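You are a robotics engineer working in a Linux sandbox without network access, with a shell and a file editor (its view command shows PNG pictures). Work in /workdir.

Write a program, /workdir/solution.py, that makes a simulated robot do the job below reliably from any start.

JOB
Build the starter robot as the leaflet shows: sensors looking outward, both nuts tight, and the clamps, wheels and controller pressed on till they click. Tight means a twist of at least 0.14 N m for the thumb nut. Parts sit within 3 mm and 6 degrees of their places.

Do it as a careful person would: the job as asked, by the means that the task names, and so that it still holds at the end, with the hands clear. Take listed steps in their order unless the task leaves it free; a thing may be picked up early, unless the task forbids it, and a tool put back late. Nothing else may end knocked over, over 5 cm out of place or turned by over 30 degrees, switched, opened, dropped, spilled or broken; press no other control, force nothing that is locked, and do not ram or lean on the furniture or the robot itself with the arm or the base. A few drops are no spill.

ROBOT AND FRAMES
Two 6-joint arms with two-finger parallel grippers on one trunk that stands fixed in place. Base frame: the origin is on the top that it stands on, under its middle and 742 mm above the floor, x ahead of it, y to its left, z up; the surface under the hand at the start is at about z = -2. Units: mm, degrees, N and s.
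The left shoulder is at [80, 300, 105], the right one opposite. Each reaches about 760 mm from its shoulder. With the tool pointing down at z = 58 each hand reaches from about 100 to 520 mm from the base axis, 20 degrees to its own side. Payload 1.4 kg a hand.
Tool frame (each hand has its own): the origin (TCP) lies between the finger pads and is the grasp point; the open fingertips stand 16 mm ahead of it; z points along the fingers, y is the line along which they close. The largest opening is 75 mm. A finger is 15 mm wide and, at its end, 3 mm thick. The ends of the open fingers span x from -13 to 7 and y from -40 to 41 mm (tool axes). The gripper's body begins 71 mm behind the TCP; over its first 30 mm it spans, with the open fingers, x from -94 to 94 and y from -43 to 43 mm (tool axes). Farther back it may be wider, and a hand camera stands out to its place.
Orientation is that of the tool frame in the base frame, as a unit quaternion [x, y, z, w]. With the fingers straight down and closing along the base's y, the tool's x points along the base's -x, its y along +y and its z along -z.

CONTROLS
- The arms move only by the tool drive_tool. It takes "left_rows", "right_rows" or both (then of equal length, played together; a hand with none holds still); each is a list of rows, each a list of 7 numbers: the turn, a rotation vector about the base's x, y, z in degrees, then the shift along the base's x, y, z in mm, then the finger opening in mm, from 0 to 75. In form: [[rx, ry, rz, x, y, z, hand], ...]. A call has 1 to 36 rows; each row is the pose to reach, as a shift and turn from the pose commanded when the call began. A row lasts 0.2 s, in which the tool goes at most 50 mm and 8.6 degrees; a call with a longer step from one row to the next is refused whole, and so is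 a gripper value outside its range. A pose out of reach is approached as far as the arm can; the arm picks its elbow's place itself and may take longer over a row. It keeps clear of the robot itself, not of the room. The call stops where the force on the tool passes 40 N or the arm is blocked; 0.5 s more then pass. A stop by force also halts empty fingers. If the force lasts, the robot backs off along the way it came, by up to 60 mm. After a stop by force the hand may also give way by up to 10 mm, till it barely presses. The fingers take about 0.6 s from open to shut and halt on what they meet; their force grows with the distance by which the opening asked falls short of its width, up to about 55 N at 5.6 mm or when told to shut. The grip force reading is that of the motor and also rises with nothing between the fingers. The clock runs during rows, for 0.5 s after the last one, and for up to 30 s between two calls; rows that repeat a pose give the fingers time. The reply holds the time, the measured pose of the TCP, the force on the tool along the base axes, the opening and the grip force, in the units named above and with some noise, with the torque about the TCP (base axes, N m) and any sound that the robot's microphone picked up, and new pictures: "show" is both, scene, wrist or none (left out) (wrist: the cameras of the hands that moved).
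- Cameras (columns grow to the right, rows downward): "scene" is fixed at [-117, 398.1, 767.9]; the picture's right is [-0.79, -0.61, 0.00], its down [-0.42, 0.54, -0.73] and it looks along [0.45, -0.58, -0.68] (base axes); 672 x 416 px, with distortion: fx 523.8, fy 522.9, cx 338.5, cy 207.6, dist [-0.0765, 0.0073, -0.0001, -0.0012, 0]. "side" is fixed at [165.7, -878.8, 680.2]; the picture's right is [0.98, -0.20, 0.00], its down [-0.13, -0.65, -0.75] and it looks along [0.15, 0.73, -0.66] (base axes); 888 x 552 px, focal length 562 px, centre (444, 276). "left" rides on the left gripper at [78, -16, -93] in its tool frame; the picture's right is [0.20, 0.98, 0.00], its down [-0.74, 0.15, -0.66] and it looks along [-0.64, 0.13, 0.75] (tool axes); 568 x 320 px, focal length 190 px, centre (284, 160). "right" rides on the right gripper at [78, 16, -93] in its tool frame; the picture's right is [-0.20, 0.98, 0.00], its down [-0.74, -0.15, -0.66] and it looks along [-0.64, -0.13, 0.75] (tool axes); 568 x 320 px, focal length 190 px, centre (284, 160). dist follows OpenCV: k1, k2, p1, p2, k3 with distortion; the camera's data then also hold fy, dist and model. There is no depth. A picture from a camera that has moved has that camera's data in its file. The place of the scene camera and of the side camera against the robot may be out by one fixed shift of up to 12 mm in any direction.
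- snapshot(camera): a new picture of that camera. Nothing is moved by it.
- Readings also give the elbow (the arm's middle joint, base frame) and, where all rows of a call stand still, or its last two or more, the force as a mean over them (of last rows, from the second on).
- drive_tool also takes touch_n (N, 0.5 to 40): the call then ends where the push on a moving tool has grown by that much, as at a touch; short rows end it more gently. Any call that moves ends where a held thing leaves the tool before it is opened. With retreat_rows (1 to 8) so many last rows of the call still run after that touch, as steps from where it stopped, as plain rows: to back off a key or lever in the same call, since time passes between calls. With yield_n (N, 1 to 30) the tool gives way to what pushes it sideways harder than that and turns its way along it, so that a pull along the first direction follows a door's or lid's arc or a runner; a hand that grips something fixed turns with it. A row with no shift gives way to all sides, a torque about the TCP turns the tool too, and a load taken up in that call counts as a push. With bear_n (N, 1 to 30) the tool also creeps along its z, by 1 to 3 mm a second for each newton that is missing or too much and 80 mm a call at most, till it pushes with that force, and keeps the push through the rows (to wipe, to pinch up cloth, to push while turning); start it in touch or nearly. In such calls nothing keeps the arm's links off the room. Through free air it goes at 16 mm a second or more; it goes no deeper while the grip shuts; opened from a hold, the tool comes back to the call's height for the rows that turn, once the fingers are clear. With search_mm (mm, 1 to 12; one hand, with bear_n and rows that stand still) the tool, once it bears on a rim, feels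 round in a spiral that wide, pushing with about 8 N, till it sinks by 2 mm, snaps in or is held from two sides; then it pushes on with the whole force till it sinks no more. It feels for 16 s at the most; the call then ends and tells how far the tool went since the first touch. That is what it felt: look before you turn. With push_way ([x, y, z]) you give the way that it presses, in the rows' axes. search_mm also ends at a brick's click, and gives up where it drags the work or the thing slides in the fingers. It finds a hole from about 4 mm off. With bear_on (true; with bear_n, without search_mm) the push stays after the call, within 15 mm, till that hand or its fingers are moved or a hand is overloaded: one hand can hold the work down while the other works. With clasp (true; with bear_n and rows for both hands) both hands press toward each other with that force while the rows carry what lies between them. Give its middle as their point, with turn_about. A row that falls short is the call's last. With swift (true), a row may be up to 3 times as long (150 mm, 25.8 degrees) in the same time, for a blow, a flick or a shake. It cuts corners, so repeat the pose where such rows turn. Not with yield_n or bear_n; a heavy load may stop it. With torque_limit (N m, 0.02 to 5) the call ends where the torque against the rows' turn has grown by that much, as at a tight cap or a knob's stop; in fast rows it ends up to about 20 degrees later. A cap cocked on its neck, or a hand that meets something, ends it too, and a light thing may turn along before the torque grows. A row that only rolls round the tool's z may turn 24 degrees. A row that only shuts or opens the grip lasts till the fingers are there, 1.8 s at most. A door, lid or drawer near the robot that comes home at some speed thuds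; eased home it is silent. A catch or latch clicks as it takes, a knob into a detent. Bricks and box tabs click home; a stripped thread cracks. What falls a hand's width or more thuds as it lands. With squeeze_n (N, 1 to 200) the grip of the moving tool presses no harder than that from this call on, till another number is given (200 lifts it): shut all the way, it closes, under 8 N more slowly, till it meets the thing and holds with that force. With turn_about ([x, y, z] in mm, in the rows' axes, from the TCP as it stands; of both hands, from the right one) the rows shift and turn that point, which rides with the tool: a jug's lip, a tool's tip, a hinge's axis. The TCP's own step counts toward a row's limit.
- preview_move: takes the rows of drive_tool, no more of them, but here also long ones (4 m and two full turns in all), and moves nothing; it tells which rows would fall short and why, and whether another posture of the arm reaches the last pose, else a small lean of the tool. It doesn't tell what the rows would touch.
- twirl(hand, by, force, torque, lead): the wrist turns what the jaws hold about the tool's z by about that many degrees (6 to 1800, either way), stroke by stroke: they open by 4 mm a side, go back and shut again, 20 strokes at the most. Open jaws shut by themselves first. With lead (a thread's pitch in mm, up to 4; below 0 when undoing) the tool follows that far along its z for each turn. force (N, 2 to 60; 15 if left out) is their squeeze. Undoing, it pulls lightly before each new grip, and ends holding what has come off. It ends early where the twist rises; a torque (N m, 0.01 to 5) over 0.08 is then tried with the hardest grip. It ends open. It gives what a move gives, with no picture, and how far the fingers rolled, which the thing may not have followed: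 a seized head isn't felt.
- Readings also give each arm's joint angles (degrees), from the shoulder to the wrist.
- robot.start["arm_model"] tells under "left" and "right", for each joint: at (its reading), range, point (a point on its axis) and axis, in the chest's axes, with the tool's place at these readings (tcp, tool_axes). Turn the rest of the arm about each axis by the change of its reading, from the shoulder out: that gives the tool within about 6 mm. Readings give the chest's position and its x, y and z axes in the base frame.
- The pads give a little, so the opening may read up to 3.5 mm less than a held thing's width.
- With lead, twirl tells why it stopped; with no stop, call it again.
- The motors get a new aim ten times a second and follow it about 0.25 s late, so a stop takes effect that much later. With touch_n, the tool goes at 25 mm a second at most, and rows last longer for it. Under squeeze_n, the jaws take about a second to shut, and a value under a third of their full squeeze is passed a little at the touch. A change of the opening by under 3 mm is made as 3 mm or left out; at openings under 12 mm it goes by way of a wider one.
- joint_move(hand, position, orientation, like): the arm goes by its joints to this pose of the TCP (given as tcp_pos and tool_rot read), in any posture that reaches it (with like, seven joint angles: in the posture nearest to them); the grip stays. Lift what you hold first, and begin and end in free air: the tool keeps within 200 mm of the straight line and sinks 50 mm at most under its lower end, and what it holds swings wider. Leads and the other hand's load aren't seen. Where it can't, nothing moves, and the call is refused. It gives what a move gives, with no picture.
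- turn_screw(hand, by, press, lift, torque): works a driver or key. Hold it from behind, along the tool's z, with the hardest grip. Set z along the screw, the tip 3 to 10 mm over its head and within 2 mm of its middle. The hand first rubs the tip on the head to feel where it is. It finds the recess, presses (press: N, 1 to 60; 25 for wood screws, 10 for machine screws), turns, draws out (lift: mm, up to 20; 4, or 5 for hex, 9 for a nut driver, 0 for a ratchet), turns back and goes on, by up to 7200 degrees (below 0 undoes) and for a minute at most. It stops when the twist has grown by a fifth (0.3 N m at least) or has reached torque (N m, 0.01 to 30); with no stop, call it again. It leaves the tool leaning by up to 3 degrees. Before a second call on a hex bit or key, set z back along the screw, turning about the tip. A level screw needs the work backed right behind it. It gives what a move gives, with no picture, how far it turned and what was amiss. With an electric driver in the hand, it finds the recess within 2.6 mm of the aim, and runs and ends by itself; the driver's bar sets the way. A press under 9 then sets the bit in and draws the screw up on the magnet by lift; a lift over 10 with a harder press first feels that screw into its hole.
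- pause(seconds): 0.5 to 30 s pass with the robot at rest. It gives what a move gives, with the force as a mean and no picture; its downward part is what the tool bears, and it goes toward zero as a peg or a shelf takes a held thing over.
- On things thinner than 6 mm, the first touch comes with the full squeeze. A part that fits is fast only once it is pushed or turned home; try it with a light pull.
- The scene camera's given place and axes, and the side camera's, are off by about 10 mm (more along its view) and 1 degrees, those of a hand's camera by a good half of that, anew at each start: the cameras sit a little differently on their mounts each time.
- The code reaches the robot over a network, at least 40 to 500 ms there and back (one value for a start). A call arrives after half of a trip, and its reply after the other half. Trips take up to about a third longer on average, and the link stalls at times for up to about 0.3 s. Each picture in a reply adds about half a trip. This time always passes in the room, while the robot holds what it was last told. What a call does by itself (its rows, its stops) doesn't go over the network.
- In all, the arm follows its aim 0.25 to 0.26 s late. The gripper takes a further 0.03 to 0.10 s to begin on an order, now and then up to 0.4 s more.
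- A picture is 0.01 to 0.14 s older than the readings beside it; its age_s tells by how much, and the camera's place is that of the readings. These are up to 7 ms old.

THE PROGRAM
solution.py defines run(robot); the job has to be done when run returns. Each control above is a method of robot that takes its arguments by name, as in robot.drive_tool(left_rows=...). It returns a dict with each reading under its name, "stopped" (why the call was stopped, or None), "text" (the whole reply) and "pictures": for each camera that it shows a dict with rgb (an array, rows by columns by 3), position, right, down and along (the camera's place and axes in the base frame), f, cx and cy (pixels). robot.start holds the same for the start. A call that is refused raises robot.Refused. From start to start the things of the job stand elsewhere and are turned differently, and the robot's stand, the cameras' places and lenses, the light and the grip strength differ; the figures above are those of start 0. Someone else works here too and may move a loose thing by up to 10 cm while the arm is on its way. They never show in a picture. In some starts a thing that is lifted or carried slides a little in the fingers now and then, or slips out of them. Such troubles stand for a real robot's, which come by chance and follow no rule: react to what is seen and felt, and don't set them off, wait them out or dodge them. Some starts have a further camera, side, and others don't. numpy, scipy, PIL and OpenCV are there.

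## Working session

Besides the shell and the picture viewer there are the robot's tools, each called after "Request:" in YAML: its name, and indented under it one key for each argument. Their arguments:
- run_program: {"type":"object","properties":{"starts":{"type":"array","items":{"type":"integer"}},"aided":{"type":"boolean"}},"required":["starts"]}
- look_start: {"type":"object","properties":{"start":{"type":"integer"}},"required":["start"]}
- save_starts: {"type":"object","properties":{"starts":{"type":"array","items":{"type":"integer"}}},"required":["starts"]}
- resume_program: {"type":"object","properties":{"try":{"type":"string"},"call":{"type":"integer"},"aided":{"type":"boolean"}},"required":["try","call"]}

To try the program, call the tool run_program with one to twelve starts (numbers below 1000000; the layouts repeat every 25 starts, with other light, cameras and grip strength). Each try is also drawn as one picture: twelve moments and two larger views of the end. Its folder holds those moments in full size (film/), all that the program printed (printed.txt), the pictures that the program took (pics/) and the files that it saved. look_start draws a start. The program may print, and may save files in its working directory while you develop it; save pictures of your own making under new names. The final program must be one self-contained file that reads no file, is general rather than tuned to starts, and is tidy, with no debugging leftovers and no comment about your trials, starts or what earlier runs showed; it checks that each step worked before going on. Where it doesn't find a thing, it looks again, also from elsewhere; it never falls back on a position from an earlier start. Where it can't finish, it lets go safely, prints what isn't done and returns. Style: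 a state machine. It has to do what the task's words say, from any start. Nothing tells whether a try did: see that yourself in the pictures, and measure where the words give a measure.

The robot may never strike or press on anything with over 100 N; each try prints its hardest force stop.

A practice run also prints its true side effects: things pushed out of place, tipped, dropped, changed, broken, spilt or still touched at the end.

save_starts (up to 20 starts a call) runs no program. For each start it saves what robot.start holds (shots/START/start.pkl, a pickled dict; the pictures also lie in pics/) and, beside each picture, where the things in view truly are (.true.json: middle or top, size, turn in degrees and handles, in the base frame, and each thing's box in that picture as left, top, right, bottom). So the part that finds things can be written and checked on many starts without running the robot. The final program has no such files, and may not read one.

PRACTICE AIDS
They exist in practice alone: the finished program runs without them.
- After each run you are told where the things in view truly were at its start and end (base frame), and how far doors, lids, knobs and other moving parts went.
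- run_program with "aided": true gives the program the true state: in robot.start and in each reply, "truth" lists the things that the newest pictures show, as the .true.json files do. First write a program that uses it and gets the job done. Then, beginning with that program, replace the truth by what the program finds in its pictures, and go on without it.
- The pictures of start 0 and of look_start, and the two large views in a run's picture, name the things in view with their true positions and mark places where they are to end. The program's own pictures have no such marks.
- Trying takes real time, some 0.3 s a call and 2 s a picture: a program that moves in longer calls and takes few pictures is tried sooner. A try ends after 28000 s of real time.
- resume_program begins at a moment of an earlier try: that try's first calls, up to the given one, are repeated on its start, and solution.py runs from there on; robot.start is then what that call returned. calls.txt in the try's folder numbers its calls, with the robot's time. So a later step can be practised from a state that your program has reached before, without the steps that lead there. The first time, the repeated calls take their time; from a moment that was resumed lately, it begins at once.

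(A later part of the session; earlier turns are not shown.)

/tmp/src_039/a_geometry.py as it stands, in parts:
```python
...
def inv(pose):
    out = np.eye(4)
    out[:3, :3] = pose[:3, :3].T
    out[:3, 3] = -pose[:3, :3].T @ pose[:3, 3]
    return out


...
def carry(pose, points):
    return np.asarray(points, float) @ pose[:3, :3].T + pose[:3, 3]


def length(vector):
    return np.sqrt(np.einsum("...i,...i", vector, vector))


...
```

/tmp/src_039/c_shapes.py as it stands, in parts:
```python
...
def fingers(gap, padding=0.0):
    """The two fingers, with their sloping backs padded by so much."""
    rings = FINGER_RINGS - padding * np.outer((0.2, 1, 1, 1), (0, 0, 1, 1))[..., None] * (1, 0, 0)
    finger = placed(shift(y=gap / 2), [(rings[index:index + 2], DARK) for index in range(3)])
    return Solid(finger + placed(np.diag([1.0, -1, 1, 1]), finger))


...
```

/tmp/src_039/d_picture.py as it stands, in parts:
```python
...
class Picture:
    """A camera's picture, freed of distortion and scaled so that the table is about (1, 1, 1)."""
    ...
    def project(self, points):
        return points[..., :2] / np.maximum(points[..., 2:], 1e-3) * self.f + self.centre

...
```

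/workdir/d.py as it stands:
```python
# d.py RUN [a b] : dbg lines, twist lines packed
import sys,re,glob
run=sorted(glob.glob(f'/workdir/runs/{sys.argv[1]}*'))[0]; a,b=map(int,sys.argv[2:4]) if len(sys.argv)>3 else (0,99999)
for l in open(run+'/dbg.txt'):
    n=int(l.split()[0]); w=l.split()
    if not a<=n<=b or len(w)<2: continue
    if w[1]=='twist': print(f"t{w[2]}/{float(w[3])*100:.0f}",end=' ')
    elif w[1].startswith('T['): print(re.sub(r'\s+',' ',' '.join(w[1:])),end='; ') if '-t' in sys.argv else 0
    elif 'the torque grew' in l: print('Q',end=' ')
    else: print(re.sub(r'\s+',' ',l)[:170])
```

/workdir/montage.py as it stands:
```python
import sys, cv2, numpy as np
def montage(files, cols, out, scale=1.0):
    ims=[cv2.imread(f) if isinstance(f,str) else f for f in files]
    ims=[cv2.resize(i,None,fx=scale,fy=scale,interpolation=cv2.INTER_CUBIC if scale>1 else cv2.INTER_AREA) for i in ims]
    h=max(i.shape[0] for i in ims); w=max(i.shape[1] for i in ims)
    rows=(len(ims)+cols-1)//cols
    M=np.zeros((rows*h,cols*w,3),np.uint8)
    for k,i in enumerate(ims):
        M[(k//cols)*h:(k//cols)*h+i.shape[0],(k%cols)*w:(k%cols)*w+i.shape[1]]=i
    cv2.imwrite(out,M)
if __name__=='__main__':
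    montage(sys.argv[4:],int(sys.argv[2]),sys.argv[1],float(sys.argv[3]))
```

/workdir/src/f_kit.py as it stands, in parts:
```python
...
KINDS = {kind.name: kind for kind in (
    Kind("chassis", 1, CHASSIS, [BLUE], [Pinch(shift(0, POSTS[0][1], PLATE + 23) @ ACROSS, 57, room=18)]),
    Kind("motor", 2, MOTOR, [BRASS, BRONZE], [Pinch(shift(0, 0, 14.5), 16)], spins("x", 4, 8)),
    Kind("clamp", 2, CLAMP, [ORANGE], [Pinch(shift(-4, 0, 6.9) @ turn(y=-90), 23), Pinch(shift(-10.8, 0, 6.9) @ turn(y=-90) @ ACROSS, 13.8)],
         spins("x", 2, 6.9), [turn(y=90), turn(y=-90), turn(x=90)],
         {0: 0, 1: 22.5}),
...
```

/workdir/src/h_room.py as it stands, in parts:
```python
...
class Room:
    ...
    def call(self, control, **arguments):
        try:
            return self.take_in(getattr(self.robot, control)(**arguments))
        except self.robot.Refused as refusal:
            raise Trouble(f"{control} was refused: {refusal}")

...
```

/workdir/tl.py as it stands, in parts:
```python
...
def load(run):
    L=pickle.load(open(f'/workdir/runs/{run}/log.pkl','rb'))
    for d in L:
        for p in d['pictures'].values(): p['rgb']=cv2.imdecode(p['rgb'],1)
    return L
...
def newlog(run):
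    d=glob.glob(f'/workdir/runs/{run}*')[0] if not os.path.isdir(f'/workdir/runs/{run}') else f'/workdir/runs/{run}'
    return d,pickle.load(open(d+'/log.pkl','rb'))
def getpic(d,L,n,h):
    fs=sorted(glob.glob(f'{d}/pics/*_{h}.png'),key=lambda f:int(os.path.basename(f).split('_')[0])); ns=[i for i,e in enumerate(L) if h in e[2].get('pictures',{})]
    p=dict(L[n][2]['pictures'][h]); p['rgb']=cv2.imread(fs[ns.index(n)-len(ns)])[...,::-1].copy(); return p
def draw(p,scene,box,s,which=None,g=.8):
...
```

```bash
cd /workdir && cat src/c_shapes.py; python3 d.py 040_start5 | tail -50
```

```text
# ------------------------------------------------------------------ the shapes of the kit, as they lie on the table

BLUE, NAVY, GREEN, JADE, RED = (0.28, 0.53, 1.02), (0.27, 0.3, 0.62), (0.2, 0.72, 0.36), (0.36, 0.84, 0.5), (1.1, 0.2, 0.24)
ORANGE, YELLOW, BRASS, BRONZE = (1.25, 0.62, 0.22), (1.3, 1.05, 0.2), (1.0, 0.74, 0.26), (0.62, 0.47, 0.17)
WHITE, CREAM, STEEL, GLINT = (1.3, 1.3, 1.3), (1.25, 1.23, 1.15), (0.9, 0.9, 0.92), (1.9, 1.9, 1.9)
GREY, DARK, BLACK, SPOKES = (0.62, 0.62, 0.6), (0.33, 0.33, 0.35), (0.24, 0.23, 0.24), (1.25, 0.98, 0.85)

PLATE = 12.2
AXLE = 27.5
POSTS = ((26.1, 6.5), (-26.1, 6.5), (33.05, 48.55), (-33.05, 48.55))
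SLOTS = (shift(0, -52.55), shift(32.05, -42.5) @ turn(z=45), shift(-32.05, -42.5) @ turn(z=-45))
ALONG_X = turn(y=90)

CHASSIS = Solid(paired([rod(*POSTS[2], 5, (0, PLATE - 3.5), DARK, 6)]) + placed(shift(z=PLATE), [
    prism([(-45.9, 59.5), (-45.9, -43.5), (-29.9, -59.5), (29.9, -59.5), (45.9, -43.5), (45.9, 59.5)], (-3.5, 0), BLUE),
    box((-5.75, 5.75), (AXLE - 11.05, AXLE + 11.05), (0, 9.5), BLUE),
    *placed(shift(y=-17.45), rim(22.5, 11.5, 2.3, (0, 4.3), BLUE)),
    *[piece for slot in SLOTS for piece in placed(slot, rim(7.2, 2.75, 2.6, (0, 7.9), BLUE))],
    *paired([*[box(xs, (AXLE + side * 8.4, AXLE + side * 11.15), (0, 6.8), BLUE)
               for xs in ((5.75, 16.4), (31.6, 45.5)) for side in (-1, 1)],
             box((42.4, 45.5), (AXLE - 8.4, AXLE + 8.4), (0, 5.1), BLUE),
             rod(*POSTS[0], 2.2, (0, 29), STEEL, 10), cone(*POSTS[0], (2.2, 1.3), (29, 31), STEEL, 10),
             rod(*POSTS[2], 2.4, (0, 35), STEEL, 10), cone(*POSTS[2], (2.4, 1.5), (35, 37.3), STEEL, 10)])]))
MOTOR = Solid(placed(shift(z=8) @ ALONG_X, [
    box((-7.2, 7.2), (-7.2, 7.2), (-18.2, -16.2), BLACK), box((-7.5, 7.5), (-7.5, 7.5), (-16.2, 3.4), STEEL),
    box((-8, 8), (-8, 8), (3.4, 18.1), BRASS), rod(0, 0, 1.4, (18.1, 33), GLINT, 8)]))
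CLAMP = Solid([box((-9.4, -6.5), (-11.45, 11.45), (0, 13.8), ORANGE),
               *[box((-6.5, 9.4), (side * 8.35, side * 11.45), (0, 13.8), ORANGE) for side in (-1, 1)]])
WHEEL = Solid(placed(shift(z=24) @ ALONG_X, [
    rod(0, 0, 20, (-5.4, 5.4), BLACK, 24), rod(0, 0, 16, (-5.9, 0), CREAM, 24), rod(0, 0, 16, (0, 5.9), SPOKES, 24),
    rod(0, 0, 2.8, (-5.92, -5.9), DARK, 12)]))
BATTERY = Solid([box((-21.9, 21.9), (-11, 11), (0, 15), YELLOW), box((-17, 17), (-8, 8), (15, 15.02), WHITE)])
SENSOR = Solid([box((-7, 7), (-2.5, 2.5), (0, 8), BLACK), box((-9, 9), (-3.9, 3.9), (8, 28), BLACK),
                box((-8.8, 8.8), (3.9, 4.1), (8.2, 27.8), GREEN),
                *ball(4.5, -5.9, 18.6, 3.4, RED), *ball(-4.5, -5.9, 18.6, 3.4, WHITE)])
SPACER = Solid([rod(0, 0, 6, (0, 23.9), CREAM), rod(0, 0, 2.9, (23.9, 23.92), GREY, 12)])
DECK = Solid([box((-41.9, 41.9), (-27.9, 27.9), (12, 14), JADE), prism([(-5.5, -20.2), (0, -26.8), (5.5, -20.2)], (14, 14.02), WHITE),
              *paired([box((4.8, 10.4), (-17.4, 17.4), (14, 21.6), BLACK), box((20.7, 32.8), (-6.9, 5.2), (14, 15.1), DARK),
                       rod(37.2, -2, 2.5, (14, 19.6), STEEL, 10),
                       *[rod(x, y - AXLE, radius, (14, top), colour, 12) for x, y in POSTS[::2]
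                         for radius, top, colour in ((4.85, 14.02, BRONZE), (2.8, 14.04, GREY))]])])
NUT = Solid([rod(0, 0, 5.8, (0, 5.6), BRONZE), rod(0, 0, 11, (5.6, 15), BRASS, 20), rod(0, 0, 2.5, (15, 15.02), BLACK, 12)])
CONTROLLER = Solid([box((-10, 10), (-18.5, 18.5), (7, 8.6), NAVY), box((-6.8, 6.8), (-12.8, 4.5), (8.6, 17.6), STEEL),
                    box((-4, 4), (13, 18.8), (8.6, 11.8), WHITE), *paired([box((7, 8.2), (-15, 15), (0, 7), BRONZE)])])
STRIP = Solid([box((-70, 70), (-18, 18), (0, 2), WHITE),
               *[piece for x in (-52, 0, 52) for piece in placed(shift(x), rim(7.8, 3, 2.6, (2, 8), WHITE))]])
WHEEL_STAND = Solid([box((-18, 18), (-24, 24), (0, 3), WHITE), box((-9, 9), (-16, 16), (3, 12), WHITE)])
DECK_STAND = Solid([rod(0, 0, 42, (0, 12), WHITE)])
LEAFLET = Solid([(np.array([[(x, 0, 0), (x, 190, 0), (x, 152, 264)] for x in (-214, 214)], float), CREAM)])

# ------------------------------------------------------------------ the gripper, in the tool's frame

MOUNTS = {"left": to_pose([-34.2, -28.0, 74.85, 78.2, -15.5, -92.3]), "right": to_pose([-29.45, -36.05, 96.8, 78.8, 15.9, -93.4])}
FINGER_RINGS = np.array([[(front, inner, z), (front - 0.04 * (outer - inner), outer, z), (back, outer, z), (back, inner, z)]
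                         for z, front, back, inner, outer in ((16, 6.15, -5.05, -0.1, 2.85), (-10.9, 6.58, -30.07, 0.85, 7.4),
                                                              (-53.1, 7.18, -69.32, 4.1, 24.9), (-60.9, 7.29, -76.57, 4.7, 24.85))])


def fingers(gap, padding=0.0):
    """The two fingers, with their sloping backs padded by so much."""
    rings = FINGER_RINGS - padding * np.outer((0.2, 1, 1, 1), (0, 0, 1, 1))[..., None] * (1, 0, 0)
    finger = placed(shift(y=gap / 2), [(rings[index:index + 2], DARK) for index in range(3)])
    return Solid(finger + placed(np.diag([1.0, -1, 1, 1]), finger))


def housing(hand, gap):
    side = 1 if hand == "left" else -1
    return Solid([box((-88, -6), (-48, 48), (-100, -63), DARK),
                  box((-18, 13), (side * (gap / 2 + 29), side * (gap / 2 - 30)), (-75, -55), DARK)])


251 wiggled [ 1. 0.3 0. -1.7 -3.6 10.1] [ 0.8 -0.7 0.3] T[359, -171, 15]-108/0 [0 0 9]/1 
252 in [ 0.1 0.2 -0.3 -0.3 0.4 4.7] [-0.1 0.2 0.5] T[360, -170, 15]-107/0 [1 0 4]/0 
253 in [ 0.5 0.2 -0.5 -0.2 0.3 2.7] [-1.2 -1. 1.4] T[360, -170, 15]-108/0 [0 0 2]/0 
254 in [ 0.4 0.3 -0.4 -0.5 0.1 2.7] [-1.6 -1.1 2. ] T[360, -170, 16]-108/0 [0 0 1]/0 
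258 wiggled [ 0.2 0.7 -0.1 1.5 4. 1. ] [0.5 0.6 1. ] T[362, -171, 15]-107/0 [0 1 0]/1 
259 in [ 0.6 0.4 -0.5 -0.5 -1.6 1. ] [ 0.6 -0.9 2.9] T[362, -171, 15]-107/0 [0 0 0]/0 
261 pushed [ 0.6 0.3 -0.2 -0.3 -0.6 1. ] 6 T[362, -171, 15]-107/0 [-1 -1 0]/0 
263 release 10.0 0.2 
264 fitted deck True -0.3 0.52 T[362, -170, 15]-108/0 [ 0 -1 0]/0 
264 plan nut 0 right [ 273.7 -334.8] [ 404.7 -213.2] [0, 0] 
275 picked -1.1 [-0. 0. 0. 0.2 -0. 0.7] 
279 above [ 0.1 0.1 0.2 -0.7 0.1 13.3] T[362, -170, 15]-108/0 [-1 0 13]/0 
280 in [ 0.2 0.4 0.2 -1.4 0. 11.7] [1.7 0.6 1.1] T[362, -170, 15]-108/0 [-1 0 11]/0 
281 in [ 0.1 0.4 -0.1 -0.9 0.3 11.8] [-0.1 -0.2 3.9] T[362, -170, 15]-108/0 [-1 0 11]/0 
284 wiggled [ 0.4 0.7 -0.2 2.5 -2.3 8.1] [ 0.9 -0.3 -0.2] T[360, -170, 15]-109/0 [1 0 8]/1 
285 in [-0.4 0.2 1.8 0. 0.1 5.3] [-3.8 -0.4 -0.1] T[360, -171, 16]-109/0 [0 1 4]/0 
286 in [-0.2 0.5 0.3 0.4 -0.1 5.3] [ 0.2 -0.3 7. ] T[361, -170, 15]-109/0 [ 1 -1 5]/0 
288 release 10.0 -0.2 
289 fitted nut False 6.0 0.51 T[361, -170, 15]-109/0 [ 1 -1 5]/0 
289 brace ('left', 13) 176 
300 TROUBLE Lost('the chassis is not where it was') [('fasten', 2333), ('screw_down', 2217), ('straddle', 1887), ('watch', 1877)] 
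304 brace ('left', 14) 168 
t1/2 t1/2 t1/4 t1/3 t1/2 t1/4 t1/2 t1/2 t1/3 t1/0 t1/2 t1/2 t5/4 t14/28 415 plan nut 1 right [ 263.4 -266. ] [ 410.5 -136.4] [0, 0] 
425 picked -1.1 [ 0. -0. 0. -0.9 0. 0.2] 
429 above [ 0. -0.2 0.1 -0. 0.3 13.1] T[347, -156, 15]-108/0 - 
430 in [-0.1 -0.1 -0.2 0.2 0.6 5.5] [0.2 0.3 2. ] T[347, -156, 15]-108/0 - 
431 in [-0.1 -0. -0.2 0.3 0.5 5.2] [ 1. -0.2 4.3] T[347, -156, 15]-108/0 - 
433 release 10.0 -0.2 
434 fitted nut False 5.9 0.5 T[347, -156, 15]-108/0 - 
434 brace ('left', 28) 16 
434 TROUBLE Awkward('the two hands have no room at the nut') [('fasten', 2333), ('screw_down', 2211)] 
434 slide left [ 0. 0. -90. -30. 15. 0.] 21 0 14 
443 release 4.800000000000001 0.0 
445 brace ('left', 15) 160 
452 TROUBLE Lost('the chassis is not where it was') [('fasten', 2333), ('screw_down', 2217), ('straddle', 1887), ('watch', 1877)] 
456 brace ('left', 17) 184 
466 TROUBLE Lost('the chassis is not where it was') [('fasten', 2333), ('screw_down', 2217), ('straddle', 1887), ('watch', 1877)] 
470 brace ('left', 16) 184 
t1/2 t1/2 t1/4 t1/2 t1/2 t1/0 t1/2 t1/1 t1/0 t1/2 t1/0 t7/4 t7/30 570 plan controller 20 right [418.2 56.8] [235. -75.] [22, 22] 
572 TROUBLE Lost('the controller is not where it was') [('take', 2301), ('pick', 1896), ('straddle', 1887), ('watch', 1877)] 
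577 plan controller 21 right [416.9 54.2] [ 317.8 -166.2] [-23, -23] 
588 TROUBLE Lost('the controller is not where it was') [('take', 2301), ('pick', 1902)] 
596 plan controller 25 right [417.1 55.9] [ 317.5 -166.4] [-23, -23] 
608 TROUBLE Lost('the controller is not where it was') [('take', 2301), ('pick', 1902)] 
613 plan controller 27 right [416.8 54.9] [ 317.4 -166.4] [34, 34] 
618 TROUBLE Lost('the controller is not where it was') [('take', 2301), ('pick', 1896), ('straddle', 1890), ('watch', 1877)] 
624 plan controller 30 right [416.8 54.5] [ 317.4 -166.3] [-23, -23] 
632 TROUBLE Lost('the controller is not where it was') [('take', 2301), ('pick', 1902)] 
637 plan controller 28 right [417.1 53.9] [ 317.4 -166.3] [-23, -23] 
646 TROUBLE Lost('the controller is not where it was') [('take', 2301), ('pick', 1902)] 
```

```bash
cd /workdir && cat v.py tl.py rw.py; python3 - <<'E'
from tl import *
L=load('040_start5')
print(type(L), len(L))
E
```

```text
# v.py RUN [-s scale] [-c cols] [-b x0,y0,x1,y1] [-n (no overlay)] call...
from tl import *
import argparse
ap=argparse.ArgumentParser(); ap.add_argument('run'); ap.add_argument('calls',nargs='+'); ap.add_argument('-s',type=float,default=2.5); ap.add_argument('-c',type=int,default=2); ap.add_argument('-b',default='174,20,394,220'); ap.add_argument('-n',action='store_true')
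a=ap.parse_args(); d,L=newlog(a.run); ims=[]; bx=(0,0,568,320) if a.b=='f' else tuple(map(int,a.b.split(',')))
for c in a.calls:
    n=int(c.rstrip('n')); lk=L[n][2].get('notes',{}).get('look')
    for h in L[n][2]['pictures']:
        if h not in HANDS: continue
        sc=[]
        if lk and lk[0]==h and not a.n and not c.endswith('n'): sc=[(KINDS[k].solid,P) for k,P,_ in lk[3] if k in KINDS]+[(fingers(lk[1]),inv(lk[2]))]
        im=draw(getpic(d,L,n,h),sc,bx,a.s); cv2.putText(im,f'{n} '+(' '.join(f'{k[:4]}{v:.2f}' for k,_,v in lk[3] if v is not None) if lk else ''),(3,14),0,.45,(0,0,255),1); ims.append(im)
montage(ims,a.c,'/tmp/m.png')
import sys,glob,pickle,os
for f in sorted(glob.glob('/workdir/src/*.py')): exec(compile(open(f).read(),f,'exec'))
from montage import montage
np.set_printoptions(precision=2,suppress=True,linewidth=200)
def load(run):
    L=pickle.load(open(f'/workdir/runs/{run}/log.pkl','rb'))
    for d in L:
        for p in d['pictures'].values(): p['rgb']=cv2.imdecode(p['rgb'],1)
    return L
def campose(p):
    T=np.eye(4);T[:3,0]=p['right'];T[:3,1]=p['down'];T[:3,2]=p['along'];T[:3,3]=p['position']
    u,_,v=np.linalg.svd(T[:3,:3]);T[:3,:3]=u@v
    return T
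def proj(p,X):
    c=carry(inv(campose(p)),X);return c[...,:2]/c[...,2:]*p['f']+[p['cx'],p['cy']]
def crop(im,c,r,s,g=1.0):
    M=np.array([[s,0,(r-c[0])*s],[0,s,(r-c[1])*s]],float)
    o=cv2.warpAffine(im,M,(int(2*r*s),int(2*r*s)),flags=cv2.INTER_CUBIC)
    return (255*(o[...,::-1]/255.)**g).astype(np.uint8)
def rd(d,h):
    T=shift(*d[h+'_tcp_pos']); T[:3,:3]=Rotation.from_quat(d[h+'_tool_rot']).as_matrix(); return T

def newlog(run):
    d=glob.glob(f'/workdir/runs/{run}*')[0] if not os.path.isdir(f'/workdir/runs/{run}') else f'/workdir/runs/{run}'
    return d,pickle.load(open(d+'/log.pkl','rb'))
def getpic(d,L,n,h):
    fs=sorted(glob.glob(f'{d}/pics/*_{h}.png'),key=lambda f:int(os.path.basename(f).split('_')[0])); ns=[i for i,e in enumerate(L) if h in e[2].get('pictures',{})]
    p=dict(L[n][2]['pictures'][h]); p['rgb']=cv2.imread(fs[ns.index(n)-len(ns)])[...,::-1].copy(); return p
def draw(p,scene,box,s,which=None,g=.8):
    pic=Picture(p); x0,y0,x1,y1=box
    im=(np.clip(pic.rgb*.72,0,1)**g*255).astype(np.uint8)[y0:y1,x0:x1,::-1]
    im=cv2.resize(im,None,fx=s,fy=s,interpolation=cv2.INTER_CUBIC)
    for i in (range(len(scene)) if which is None else which):
        if carry(scene[i][1],scene[i][0].middle)[2]<20: continue
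        try: m=Match(pic,scene,i,np.array([0,0,-1.]),2,2.5)
        except Exception: continue
        for q in (m.pixels+.5-(x0,y0))*s-.5: cv2.circle(im,tuple(np.rint(q).astype(int).tolist()),0 if s<3 else 1,[(0,255,0),(255,0,255),(0,0,255),(255,255,0)][i%4],-1)
    return im
# rw.py RUN calls... : last row, reading change, force, joints
from tl import *
d,L=newlog(sys.argv[1])
for n in map(int,sys.argv[2:]):
    nm,a,r=L[n]
    for h in HANDS:
        if h+'_rows' in a:
            rows=np.array(a[h+'_rows']); c=[t for t in r.get('truth',[]) if 'chassis' in t['name']]
            print(n,h[0],len(rows),'cmd',rows[-1].round(1),'got',apart(rd(L[n-1][2],h),rd(r,h)).round(1),'F',np.round(r[h+'_force']),'q',np.round(r[h+'_joint angles'])[[0,1,3,4,5,6]],c and c[0]['centre'])Traceback (most recent call last):
  File "<stdin>", line 2, in <module>
  File "/workdir/tl.py", line 8, in load
    for p in d['pictures'].values(): p['rgb']=cv2.imdecode(p['rgb'],1)
             ~^^^^^^^^^^^^
TypeError: tuple indices must be integers or slices, not str
```

```bash
cd /workdir && cat > cl.py <<'E'
# cl.py RUN a b : calls with gaps, supports
from tl import *
d,L=newlog(sys.argv[1])
for n in range(int(sys.argv[2]),min(int(sys.argv[3]),len(L))):
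    nm,a,r=L[n]
    h='left' if 'left_rows' in a or a.get('hand')=='left' else 'right'
    lk=r.get('notes',{}).get('look')
    print(n,nm[:5],h[0],len(a.get(h+'_rows',[])),np.round(r[h+'_tcp_pos']),'gap',r[h+'_finger_gap'],'F',np.round(r[h+'_force']),r.get('stopped') or '', 'SND' if 'heard' in r['text'] else '', ' '.join(f'{k[:4]}{v:.2f}' for k,_,v in lk[3] if v is not None) if lk else '')
E
python3 cl.py 040_start5 570 612; for s in 1 10 16; do python3 d.py 040_start$s | grep -A30 "plan controller" | cut -c1-150 | tail -12; done
```

```text
570 drive l 7 [275. -66.  36.] gap 0.0 F [0. 0. 0.]   clam0.50 moto0.48 whee0.69 chas0.48
571 drive l 35 [186. 335. 109.] gap 0.0 F [ 1. -0.  1.]   
572 drive r 27 [400.  55.  64.] gap 27.7 F [-0.  1.  0.]   cont0.28 chas0.45
573 joint r 0 [400.  55.  64.] gap 27.7 F [-1. -1. -0.]   
574 drive r 3 [398.  55.  78.] gap 27.7 F [-0.  0.  0.]   
575 drive r 32 [404.  39. 104.] gap 13.7 F [-0. -1.  1.]   
576 drive r 26 [407.  37. 103.] gap 13.7 F [ 0.  0. -1.]   
577 drive r 11 [405.  39. 100.] gap 13.7 F [0. 1. 1.]   
578 drive r 18 [399.  51.  62.] gap 27.7 F [0. 1. 0.]   chas0.38 cont0.40
579 drive r 3 [406.  48.  45.] gap 27.7 F [-0.  1.  1.]   chas0.38 cont0.37
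580 drive r 4 [409.  45.  34.] gap 27.7 F [-1. -1. -0.]   
581 drive r 4 [414.  46.  24.] gap 27.7 F [-3. -3. -1.]   chas0.44 cont0.40
582 drive r 4 [417.  45.  17.] gap 27.7 F [2. 2. 1.]   
583 drive r 1 [416.  44.  14.] gap 27.7 F [3. 3. 1.]   
584 drive r 1 [417.  43.  13.] gap 27.7 F [-0. -0. -0.]   
585 drive r 1 [418.  45.  17.] gap 27.7 F [-1. -2. -0.]   
586 drive r 1 [418.  45.  17.] gap 20.2 F [-1. -0.  0.]   chas0.36 cont0.44
587 drive r 1 [417.  45.  17.] gap 20.0 F [1. 2. 2.]   
588 drive r 1 [417.  45.  16.] gap 28.0 F [ 0.  1. -0.]   
589 joint r 0 [417.  45.  16.] gap 28.0 F [-1. -1.  0.]   
590 drive r 9 [396.  50.  78.] gap 28.0 F [-1. -1. -2.]   
591 drive r 27 [350. -19. 104.] gap 14.1 F [ 0.  1. -0.]   
592 drive r 23 [ 191. -300.  108.] gap 14.1 F [0. 0. 0.]   
593 drive l 21 [400. -53. 110.] gap 14.0 F [-1.  1. -0.]   
594 drive l 15 [189. 299. 102.] gap 14.0 F [1. 0. 0.]   
595 drive r 22 [405.  36. 105.] gap 14.1 F [-1. -1.  1.]   
596 drive r 11 [407.  40. 101.] gap 14.1 F [0. 1. 1.]   
597 drive r 18 [397.  52.  60.] gap 28.1 F [-2. -3. -1.]   chas0.41 cont0.37
598 drive r 3 [405.  49.  41.] gap 28.1 F [-1. -1. -0.]   chas0.38 cont0.32
599 drive r 3 [410.  46.  38.] gap 28.1 F [2. 2. 2.]   
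600 drive r 2 [409.  47.  34.] gap 28.1 F [-1. -2. -0.]   
601 drive r 3 [413.  48.  24.] gap 28.1 F [-0.  2.  0.]   chas0.43 cont0.36
602 drive r 4 [418.  46.  18.] gap 28.1 F [-0. -1.  0.]   
603 drive r 1 [417.  44.  14.] gap 28.1 F [0. 1. 0.]   
604 drive r 1 [417.  46.  15.] gap 28.1 F [-2. -1. -1.]   
605 drive r 1 [418.  46.  15.] gap 28.1 F [3. 2. 1.]   
606 drive r 1 [417.  45.  14.] gap 20.2 F [-1. -1. -0.]   cont0.44
607 drive r 1 [417.  45.  14.] gap 20.2 F [-0. -0. -0.]   
608 drive r 1 [417.  45.  14.] gap 27.2 F [-0. -1. -0.]   
609 joint r 0 [417.  45.  14.] gap 27.2 F [-1.  0. -1.]   
610 drive r 9 [395.  49.  78.] gap 27.2 F [-1. -1. -1.]   
611 drive r 12 [406.  38. 103.] gap 14.4 F [ 1.  0. -0.]   
t1/0 t1/3 t1/1 t1/2 t1/2 t1/2 t1/1 t1/1 t1/1 t1/2 t1/3 t1/2 t5/5 t13/29 592 plan controller 22 right [ 171.7 -297.4] [ 135. -100.] [34, 34] 
602 TROUBLE Lost('the controller is not where it was') [('take', 2301), ('pick', 1902)] 
607 plan controller 26 right [ 172.4 -297.6] [ 308. -198.4] [34, 34] 
615 TROUBLE Lost('the controller is not where it was') [('take', 2301), ('pick', 1902)] 
620 plan controller 38 right [ 172.6 -296.9] [ 310. -500.] [34, 34] 
621 TROUBLE Lost('the controller is not where it was') [('take', 2301), ('pick', 1896), ('straddle', 1887), ('watch', 1877)] 
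629 plan controller 38 right [ 172.9 -296.4] [ 60. -100.] [34, 34] 
637 TROUBLE Lost('the controller is not where it was') [('take', 2301), ('pick', 1902)] 
642 plan controller 27 right [ 172.7 -296.4] [ 307.9 -198.4] [34, 34] 
651 TROUBLE Lost('the controller is not where it was') [('take', 2301), ('pick', 1902)] 
656 plan controller 52 right [ 172.5 -296.3] [135. -75.] [34, 34] 
657 TROUBLE Lost('the controller is not where it was') [('take', 2301), ('pick', 1896), ('straddle', 1887), ('watch', 1877)] 
t1/2 t1/-2 t1/2 t1/2 t1/4 t1/2 t1/0 t1/2 t1/3 t1/-3 t1/2 t1/2 t1/3 t1/-0 t1/3 t1/1 t1/3 t1/2 t1/2 t1/4 t1/2 t1/2 t1/2 t1/3 t1/3 t1/1 t1/2 t1/2 t1/2 t1
836 TROUBLE Lost('the controller is not where it was') [('take', 2301), ('pick', 1902)] 
839 plan controller 6 left [292. 249.1] [382.5 -58.9] [11, 11] 
851 TROUBLE Lost('the controller is not where it was') [('take', 2301), ('pick', 1902)] 
854 plan controller 16 left [292.9 247.6] [382.5 -58.9] [11, 11] 
862 TROUBLE Lost('the controller is not where it was') [('take', 2301), ('pick', 1902)] 
866 plan controller 19 left [292.9 247.6] [382.5 -58.9] [11, 11] 
878 TROUBLE Lost('the controller is not where it was') [('take', 2301), ('pick', 1902)] 
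881 plan controller 17 left [293.1 246.7] [382.6 -58.9] [11, 11] 
890 TROUBLE Lost('the controller is not where it was') [('take', 2301), ('pick', 1902)] 
894 plan controller 25 left [293.6 247.1] [382.6 -58.8] [11, 11] 
903 TROUBLE Lost('the controller is not where it was') [('take', 2301), ('pick', 1902)] 
742 in [-0.4 -0.2 -0. 0.5 0.2 8.1] [ 0.6 -0.9 3.3] T[322, 83, 16]3/0 - 
743 in [-0.6 -0.4 -0. 0.5 0.1 8.2] [ 0.5 -1. 2.8] T[322, 83, 16]3/0 - 
748 wiggled [-1.6 -1.3 -0.1 -1.6 1.9 8.1] [ 1. -1.2 1.2] T[321, 84, 16]3/0 - 
--
766 plan controller 10 left [435.1 200.3] [322.1 122.7] [-11, -11] 
775 TROUBLE Lost('the controller is not where it was') [('take', 2301), ('pick', 1902)] 
779 plan controller 13 left [435.4 199.4] [322. 122.9] [0, 0] 
789 TROUBLE Lost('the controller is not where it was') [('take', 2301), ('pick', 1902)] 
794 plan controller 22 left [436.9 202.2] [322.1 123.1] [-23, -23] 
806 TROUBLE Lost('the controller is not where it was') [('take', 2301), ('pick', 1902)] 
814 plan controller 16 left [437.2 201.1] [322. 123.1] [-11, -11] 
822 TROUBLE Lost('the controller is not where it was') [('take', 2301), ('pick', 1902)] 
```

```bash
cd /workdir && python3 cl.py 040_start16 767 790 | cut -c1-120; python3 v.py 040_start16 769n 769 773n 773 -s 3 -b 204,50,364,190
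```

```text
767 drive l 7 [430. 193.  66.] gap 27.2 F [ 1. -0.  0.]   clam0.60 chas0.60 cont0.61 sens0.76
768 drive l 3 [435. 189.  49.] gap 27.2 F [0. 1. 1.]   clam0.58 chas0.51 cont0.58 sens0.76
769 drive l 4 [433. 186.  36.] gap 27.2 F [-1.  2. -0.]   
770 drive l 4 [434. 186.  27.] gap 27.2 F [-1.  0. -0.]   clam0.55 chas0.48 cont0.52 sens0.00
771 drive l 4 [438. 184.  17.] gap 27.2 F [ 1. -0.  0.]   
772 drive l 1 [436. 184.  16.] gap 27.2 F [ 1.  0. -0.]   
773 drive l 1 [436. 183.  16.] gap 20.1 F [-2.  1.  1.]   chas0.46 clam0.63 cont0.49 sens0.74
774 drive l 1 [436. 184.  16.] gap 19.9 F [0. 0. 0.]   
775 drive l 1 [436. 184.  16.] gap 27.9 F [0. 0. 1.]   
776 joint l 0 [436. 184.  16.] gap 27.9 F [-0. -0.  0.]   
777 drive l 9 [426. 193.  82.] gap 27.9 F [-0. -0. -0.]   
778 drive l 9 [379. 199. 106.] gap 13.7 F [ 0. -0. -0.]   
779 drive l 18 [378. 201. 104.] gap 13.7 F [ 0. -1.  0.]   
780 drive l 14 [437. 180.  66.] gap 27.6 F [-1.  1.  1.]   clam0.61 chas0.58 sens0.67 cont0.72
781 drive l 3 [437. 185.  43.] gap 27.6 F [0. 0. 1.]   clam0.57 chas0.56 sens0.00 cont0.69
782 drive l 3 [437. 185.  38.] gap 27.6 F [ 0. -0. -1.]   
783 drive l 4 [437. 185.  25.] gap 27.6 F [1. 1. 1.]   chas0.50 clam0.67 sens0.00 cont0.66
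784 drive l 4 [436. 184.  16.] gap 27.6 F [ 0. -1.  0.]   
785 drive l 1 [436. 185.  14.] gap 27.6 F [-1.  2. -1.]   
786 drive l 1 [437. 185.  15.] gap 27.6 F [-1. -0.  0.]   
787 drive l 1 [438. 185.  16.] gap 20.1 F [ 1. -1. -0.]   chas0.45 clam0.63 sens0.00 cont0.56
788 drive l 1 [438. 185.  16.] gap 19.9 F [ 0. -0.  0.]   
789 drive l 1 [437. 185.  15.] gap 27.9 F [-1.  0.  0.]   
```

View /tmp/m.png

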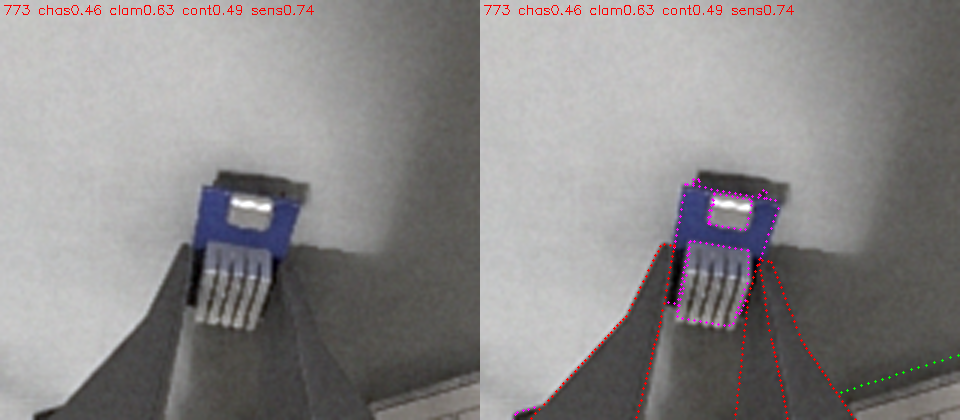

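```bash
cd /workdir && cat > vz.py <<'E'
# vz.py kind scale radius RUN:call[n] ... : zoom on a thing
from tl import *
kind,s,r=sys.argv[1],float(sys.argv[2]),int(sys.argv[3]); ims=[]; cache={}
for spec in sys.argv[4:]:
    run,c=spec.split(':'); n=int(c.rstrip('n'))
    if run not in cache: cache[run]=newlog(run)
    d,L=cache[run]; lk=L[n][2]['notes']['look']; p=getpic(d,L,n,lk[0]); pic=Picture(p)
    sc=[(KINDS[k].solid,P) for k,P,_ in lk[3] if k in KINDS]+[(fingers(lk[1]),inv(lk[2]))]
    P=min([P for k,P,_ in lk[3] if k==kind],key=lambda P:length(P[:3,3])); u=np.rint(pic.project(carry(P,KINDS[kind].solid.middle))).astype(int)
    x0=int(np.clip(u[0]-r,0,568-2*r)); y0=int(np.clip(u[1]-r,0,320-2*r))
    im=draw(p,[] if c.endswith('n') else sc,(x0,y0,x0+2*r,y0+2*r),s); cv2.putText(im,spec,(3,14),0,.45,(0,0,255),1); ims.append(im)
montage(ims,min(len(ims),int(1100//(2*r*s))),'/tmp/m.png')
E
python3 vz.py controller 4.5 40 040_start16:768n 040_start16:770n 040_start5:579n 040_start5:581n 040_start1:597n 040_start1:600n 2>&1 | tail -3; python3 cl.py 040_start1 593 602 | cut -c1-110
```

```text
593 drive l 29 [188. 299. 109.] gap 0.0 F [-0.  1.  1.]   
594 drive r 15 [ 205. -316.   52.] gap 27.4 F [ 1.  0. -0.]   moto0.75 cont0.35 moto0.74 chas0.66
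595 drive r 3 [ 194. -312.   33.] gap 27.4 F [ 0.  0. -0.]   moto0.75 cont0.34 sens0.00 chas0.68
596 drive r 3 [ 188. -309.   27.] gap 27.4 F [ 1. -1.  0.]   
597 drive r 4 [ 184. -307.   17.] gap 27.4 F [ 0.  0. -0.]   cont0.36 sens0.00 chas0.51
598 drive r 4 [ 177. -303.    9.] gap 27.4 F [ 1. -1. -1.]   
599 drive r 1 [ 178. -304.    9.] gap 27.4 F [-1.  1. -0.]   
600 drive r 1 [ 178. -304.    9.] gap 20.3 F [ 0.  0. -1.]   cont0.34 sens0.00 chas0.47
601 drive r 1 [ 178. -304.    9.] gap 20.0 F [ 0. -1.  1.]   
```

View /tmp/m.png

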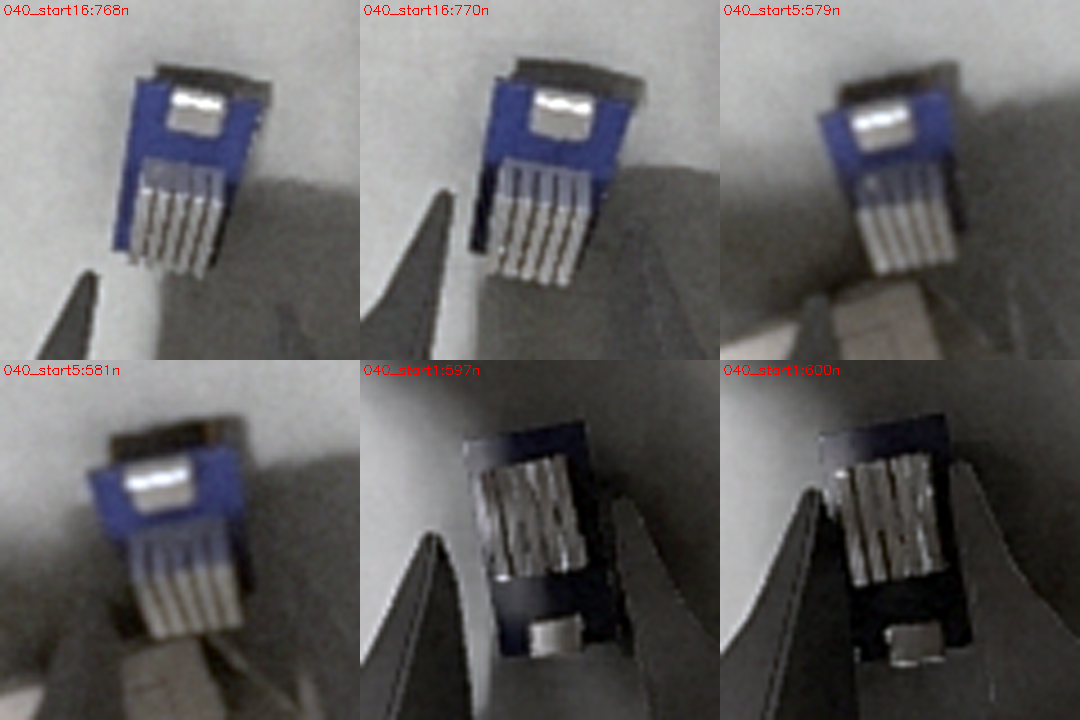

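```bash
cd /workdir && cat src/h_room.py
```

```text
# ------------------------------------------------------------------ the room that the arms have

HAND_HULL = Solid([box((-92, 13), (-50, 50), (-110, -55), DARK), box((-88, -55), (-45, 45), (-60, -45), DARK),
                   box((55, 97), (-36, 36), (-130, -82), DARK), rod(-44, 0, 36, (-250, -110), DARK, 8)])
HAND_POINTS = HAND_HULL.skeleton(12)
HAND = Kind("hand", 0, Solid(HAND_HULL.pieces + fingers(0).pieces))
LINK = Kind("link", 0, Solid([rod(0, 0, 55, (-45, 45), DARK, 8)]))
FIXTURES = Solid([rod(0, 0, 54, (-9, 52), DARK), rod(0, 0, 43, (52, 108), DARK), rod(-5, 0, 28, (108, 700), DARK),
                  *[rod(*BASE[hand][:2], radius, heights, DARK) for hand in HANDS for radius, heights in ((42, (0, 60)), (55, (60, 170)))]])
FOOTED = Solid(FIXTURES.pieces + [box((14, 106), (BASE[hand][1] - 108, BASE[hand][1] + 108), (-5, 4), DARK) for hand in HANDS])
AMPLE, FAR = 22.0, 33.0
WALLS = np.array([610.0, 200.0])
INWARD = {"left": -1, "right": 1}
DRAWN_IN, TUCKED = (0, 102, 80), (-10, 121, 81)
SCATTER = np.array([18, 15, 15, 12, 8, 30])


def folded(swing, fold=TUCKED, roll=0.0):
    """The posture in which the shoulder, elbow and wrist take this fold."""
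    return np.r_[swing, fold, 0, np.clip(roll, -45, 45)]


def link_points(hand, joints):
    """Points along the middle of an arm, from its shoulder by way of its wrist motor to its camera."""
    frames = joint_frames(hand, joints)
    marks = [*(frame[:3, 3] for frame in frames[1:4]), *carry(frames[4], [(-50, 0, 0), (0, 0, 0)]),
             *carry(frames[-1], [(-50, 0, -70), (0, 0, -25), (55, 0, -95)])]
    return np.vstack([np.linspace(a, b, int(length(b - a) / 35) + 2) for a, b in zip(marks, marks[1:])])


@functools.lru_cache(maxsize=None)
def finger_shape(gap):
    solid = fingers(gap, 8)
    return solid, solid.skeleton(3)


def gap_between(one, other, pose):
    """The distance between two (solid, points) pairs, the other at pose in the frame of the one."""
    if length(carry(pose, other[0].middle) - one[0].middle) > one[0].radius + other[0].radius + FAR:
        return FAR
    return min(one[0].distance(carry(pose, other[1]), FAR), other[0].distance(carry(inv(pose), one[1]), FAR))


def paced(postures, spares):
    """Some of the closely spaced postures of a leg: more of them near its ends and where there is little room."""
    index = 0
    while index < len(postures):
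        index += int(np.clip(min(min(spares[index:index + 6]) / 5, 1 + index, (len(postures) - index + 1) / 2), 1, 4))
        yield postures[index - 1]


class Room:
    """The arms and the things, and the free ways among them."""

    def __init__(self, robot):
        self.robot, self.world, self.things, self.clicked = robot, World(), [], False
        self.setbacks, self.slides, self.leeway, self.dice = 0, 0, 0, np.random.default_rng(0)
        self.arms = [Arm(hand, self.world, self.call) for hand in HANDS]
        self.take_in(robot.start)

    def take_in(self, reply):
        for arm in self.arms:
            arm.read(reply)
        self.clicked |= bool(re.search("click|snap", str(reply.get("heard"))))
        for arm in self.arms:
            if arm.held and arm.gap < min(arm.grasp.pinch.width - 5, 6):
                raise Lost(arm.held)
        return reply

    def call(self, control, **arguments):
        try:
            return self.take_in(getattr(self.robot, control)(**arguments))
        except self.robot.Refused as refusal:
            raise Trouble(f"{control} was refused: {refusal}")

    def other(self, arm):
        return self.arms[arm is self.arms[0]]

    def holder(self, thing):
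        return next((arm for arm in self.arms if arm.held is thing), None)

    def pose(self, thing):
        arm = self.holder(thing)
        return (arm.tool if arm else self.world.pose(thing.place)) @ thing.offset

    def add(self, kind, rest, pose, spread):
        thing = Thing(kind, self.world.new_place(), rest)
        self.world.put(thing.place, pose @ inv(rest), spread)
        self.things.append(thing)
        return thing

    def obstacles(self, *ignored):
        """The kinds and poses of the things that lie about, and of an arm that is at work."""
        obstacles = [(thing.kind, self.pose(thing)) for thing in self.things if thing not in ignored and not self.holder(thing)]
        obstacles += [(kind, pose @ shift(x, -self.leeway)) for kind, pose in obstacles
                      for x in (-self.leeway, self.leeway) if x and kind.name == "leaflet"]
        for arm in self.arms:
            if arm.busy and arm not in ignored:
                obstacles += [(HAND, arm.tool)] + [(LINK, shift(*point)) for point in link_points(arm.hand, arm.joints)[:-11:2]]
        return obstacles

    def clearance(self, arm, tool, gap, obstacles, load=None):
        """How many mm the arm has to spare with its tool at this pose; the fingers need none, the rest some."""
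        table, back, hand, tips = self.world.table, inv(tool), (HAND_HULL, HAND_POINTS), finger_shape(round(gap))
        hull = carry(tool, HAND_POINTS)
        spare = [AMPLE, carry(tool, tips[0].corners)[:, 2].min() - table, hull[:, 2].min() - table - 3,
                 FIXTURES.distance(np.vstack([hull, carry(tool, tips[0].corners)]), FAR) - 6 + 3 * self.setbacks]
        if load:
            spare.append(carry(tool @ load.offset, load.kind.solid.corners)[:, 2].min() - table)
        for kind, pose in obstacles:
            shape, tall = (kind.solid, kind.skeleton), kind.name == "leaflet"
            spare += [gap_between(tips, shape, back @ pose) - 8 * tall, gap_between(hand, shape, back @ pose) - 3 - 8 * tall]
            if tall:
                links = carry(inv(pose), link_points(arm.hand, inverse(arm.hand, tool))[7:-8])
                wall = min((WALLS - links[:, :2]).min() - 45, (WALLS - carry(inv(pose), hull)[:, :2]).min() - 15)
                spare += [kind.solid.distance(links, 80) - 50, max(wall, wall / 3)]
            if load:
                spare.append(gap_between((load.kind.solid, load.kind.skeleton), shape, inv(load.offset) @ back @ pose))
        return min(spare)

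    def raised(self, arm, joints, height):
        """The posture with the tool lifted to this height."""
        pose = forward(arm.hand, joints)
        return np.clip(inverse(arm.hand, shift(z=max(height - pose[2, 3], 0)) @ pose), LOWEST + 4, HIGHEST - 4)

    def detours(self, arm, start, goal):
        """Ever more roundabout lists of postures to pass between two others."""
        yield []
        for drawn_in in ([], *([folded(joints[0], fold, joints[5]) for joints in (start, goal)] for fold in (DRAWN_IN, TUCKED))):
            for height in (85, 110, 140):
                yield [self.raised(arm, start, height), *drawn_in, self.raised(arm, goal, height)]
        for _ in range(200):
            yield [self.raised(arm, joints + (folded(joints[0]) - joints) * self.dice.random() + self.dice.normal(0, SCATTER), 100)
                   for joints in (start, goal)]

    def route(self, arm, goal, gap):
        """Postures that lead to the posture goal through free air, with more room the farther they are from the two ends."""
        start, obstacles, ways = arm.joints, self.obstacles(arm), []

        def spare(joints):
            return self.clearance(arm, self.world.tool(arm.hand, joints), gap, obstacles, arm.held)

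        ends = np.array([forward(arm.hand, joints)[:3, 3] for joints in (start, goal)])
        least = np.array([spare(start), spare(goal)]) - 1
        floor = min(8, *least) - self.setbacks
        for detour in self.detours(arm, start, goal):
            legs = [postures_between(arm.hand, a, b, 11) for a, b in itertools.pairwise([start, *detour, goal])]
            postures = np.vstack(legs)
            spares = list(itertools.takewhile(lambda room: room >= floor, map(spare, postures)))
            if len(spares) == len(postures):
                away = np.array([length(ends - forward(arm.hand, joints)[:3, 3]) for joints in postures])
                wished = np.minimum(least + away / 2, np.maximum(least, 0) + away / 5).min(1).clip(max=18)
                shares = np.split(spares, np.cumsum([len(leg) for leg in legs]))
                ways.append(((wished - spares).max(), [joints for leg in zip(legs, shares) for joints in paced(*leg)]))
                ways.sort(key=lambda way: way[0])
                if ways[0][0] < len(ways):
                    break
        if not ways:
            raise Trouble(f"the {arm.hand} arm has no free way")
        return ways[0][1] + [goal]

    def travel(self, arm, goal, opening=None, **options):
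        """Takes the arm to the posture goal; the other arm first gets out of its way, unless it is at work."""
        postures = self.route(arm, goal, max(arm.gap, opening or 0))
        if not self.other(arm).busy:
            self.make_way(self.other(arm), np.vstack([link_points(arm.hand, joints) for joints in postures]))
        return self.follow(arm, postures, opening, **options)

    def make_way(self, arm, swept):
        """Folds the arm and swings it aside if it is near these points."""
        def distance(joints):
            return length(link_points(arm.hand, joints)[:, None] - swept).min()

        aside = [folded(swing * INWARD[arm.hand], fold) for fold in (TUCKED, DRAWN_IN) for swing in sorted(range(-120, 106, 15), key=abs)]
        for joints in sorted([arm.joints, *aside], key=lambda joints: -min(distance(joints), 215)):
            if distance(joints) > 180 and joints is arm.joints:
                return
            if distance(joints) > 180 and self.clearance(arm, self.world.tool(arm.hand, joints), arm.gap, self.obstacles(arm)) > 5:
                with contextlib.suppress(Trouble):
                    self.follow(arm, self.route(arm, joints, arm.gap))
                    return
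        raise Trouble(f"the {arm.hand} arm cannot get out of the way")

    def follow(self, arm, postures, opening=None, **options):
        """Plays the postures, and goes on after a row that fell a little short."""
        goal = postures[-1]
        for _ in range(5):
            reply = arm.play(postures + [goal] * ("show" in options), opening, **options)
            misses = np.abs(np.subtract(postures, arm.joints)).max(1)
            if reply["stopped"] or "meet" in reply["text"]:
                break
            if misses[-1] < 5 or length(apart(forward(arm.hand, arm.joints), forward(arm.hand, goal))) < 12:
                arm.free_lag = arm.lag
                return reply
            postures = postures[misses.argmin() + 1:] or [goal]
        raise Trouble(f"the {arm.hand} arm did not arrive")
```

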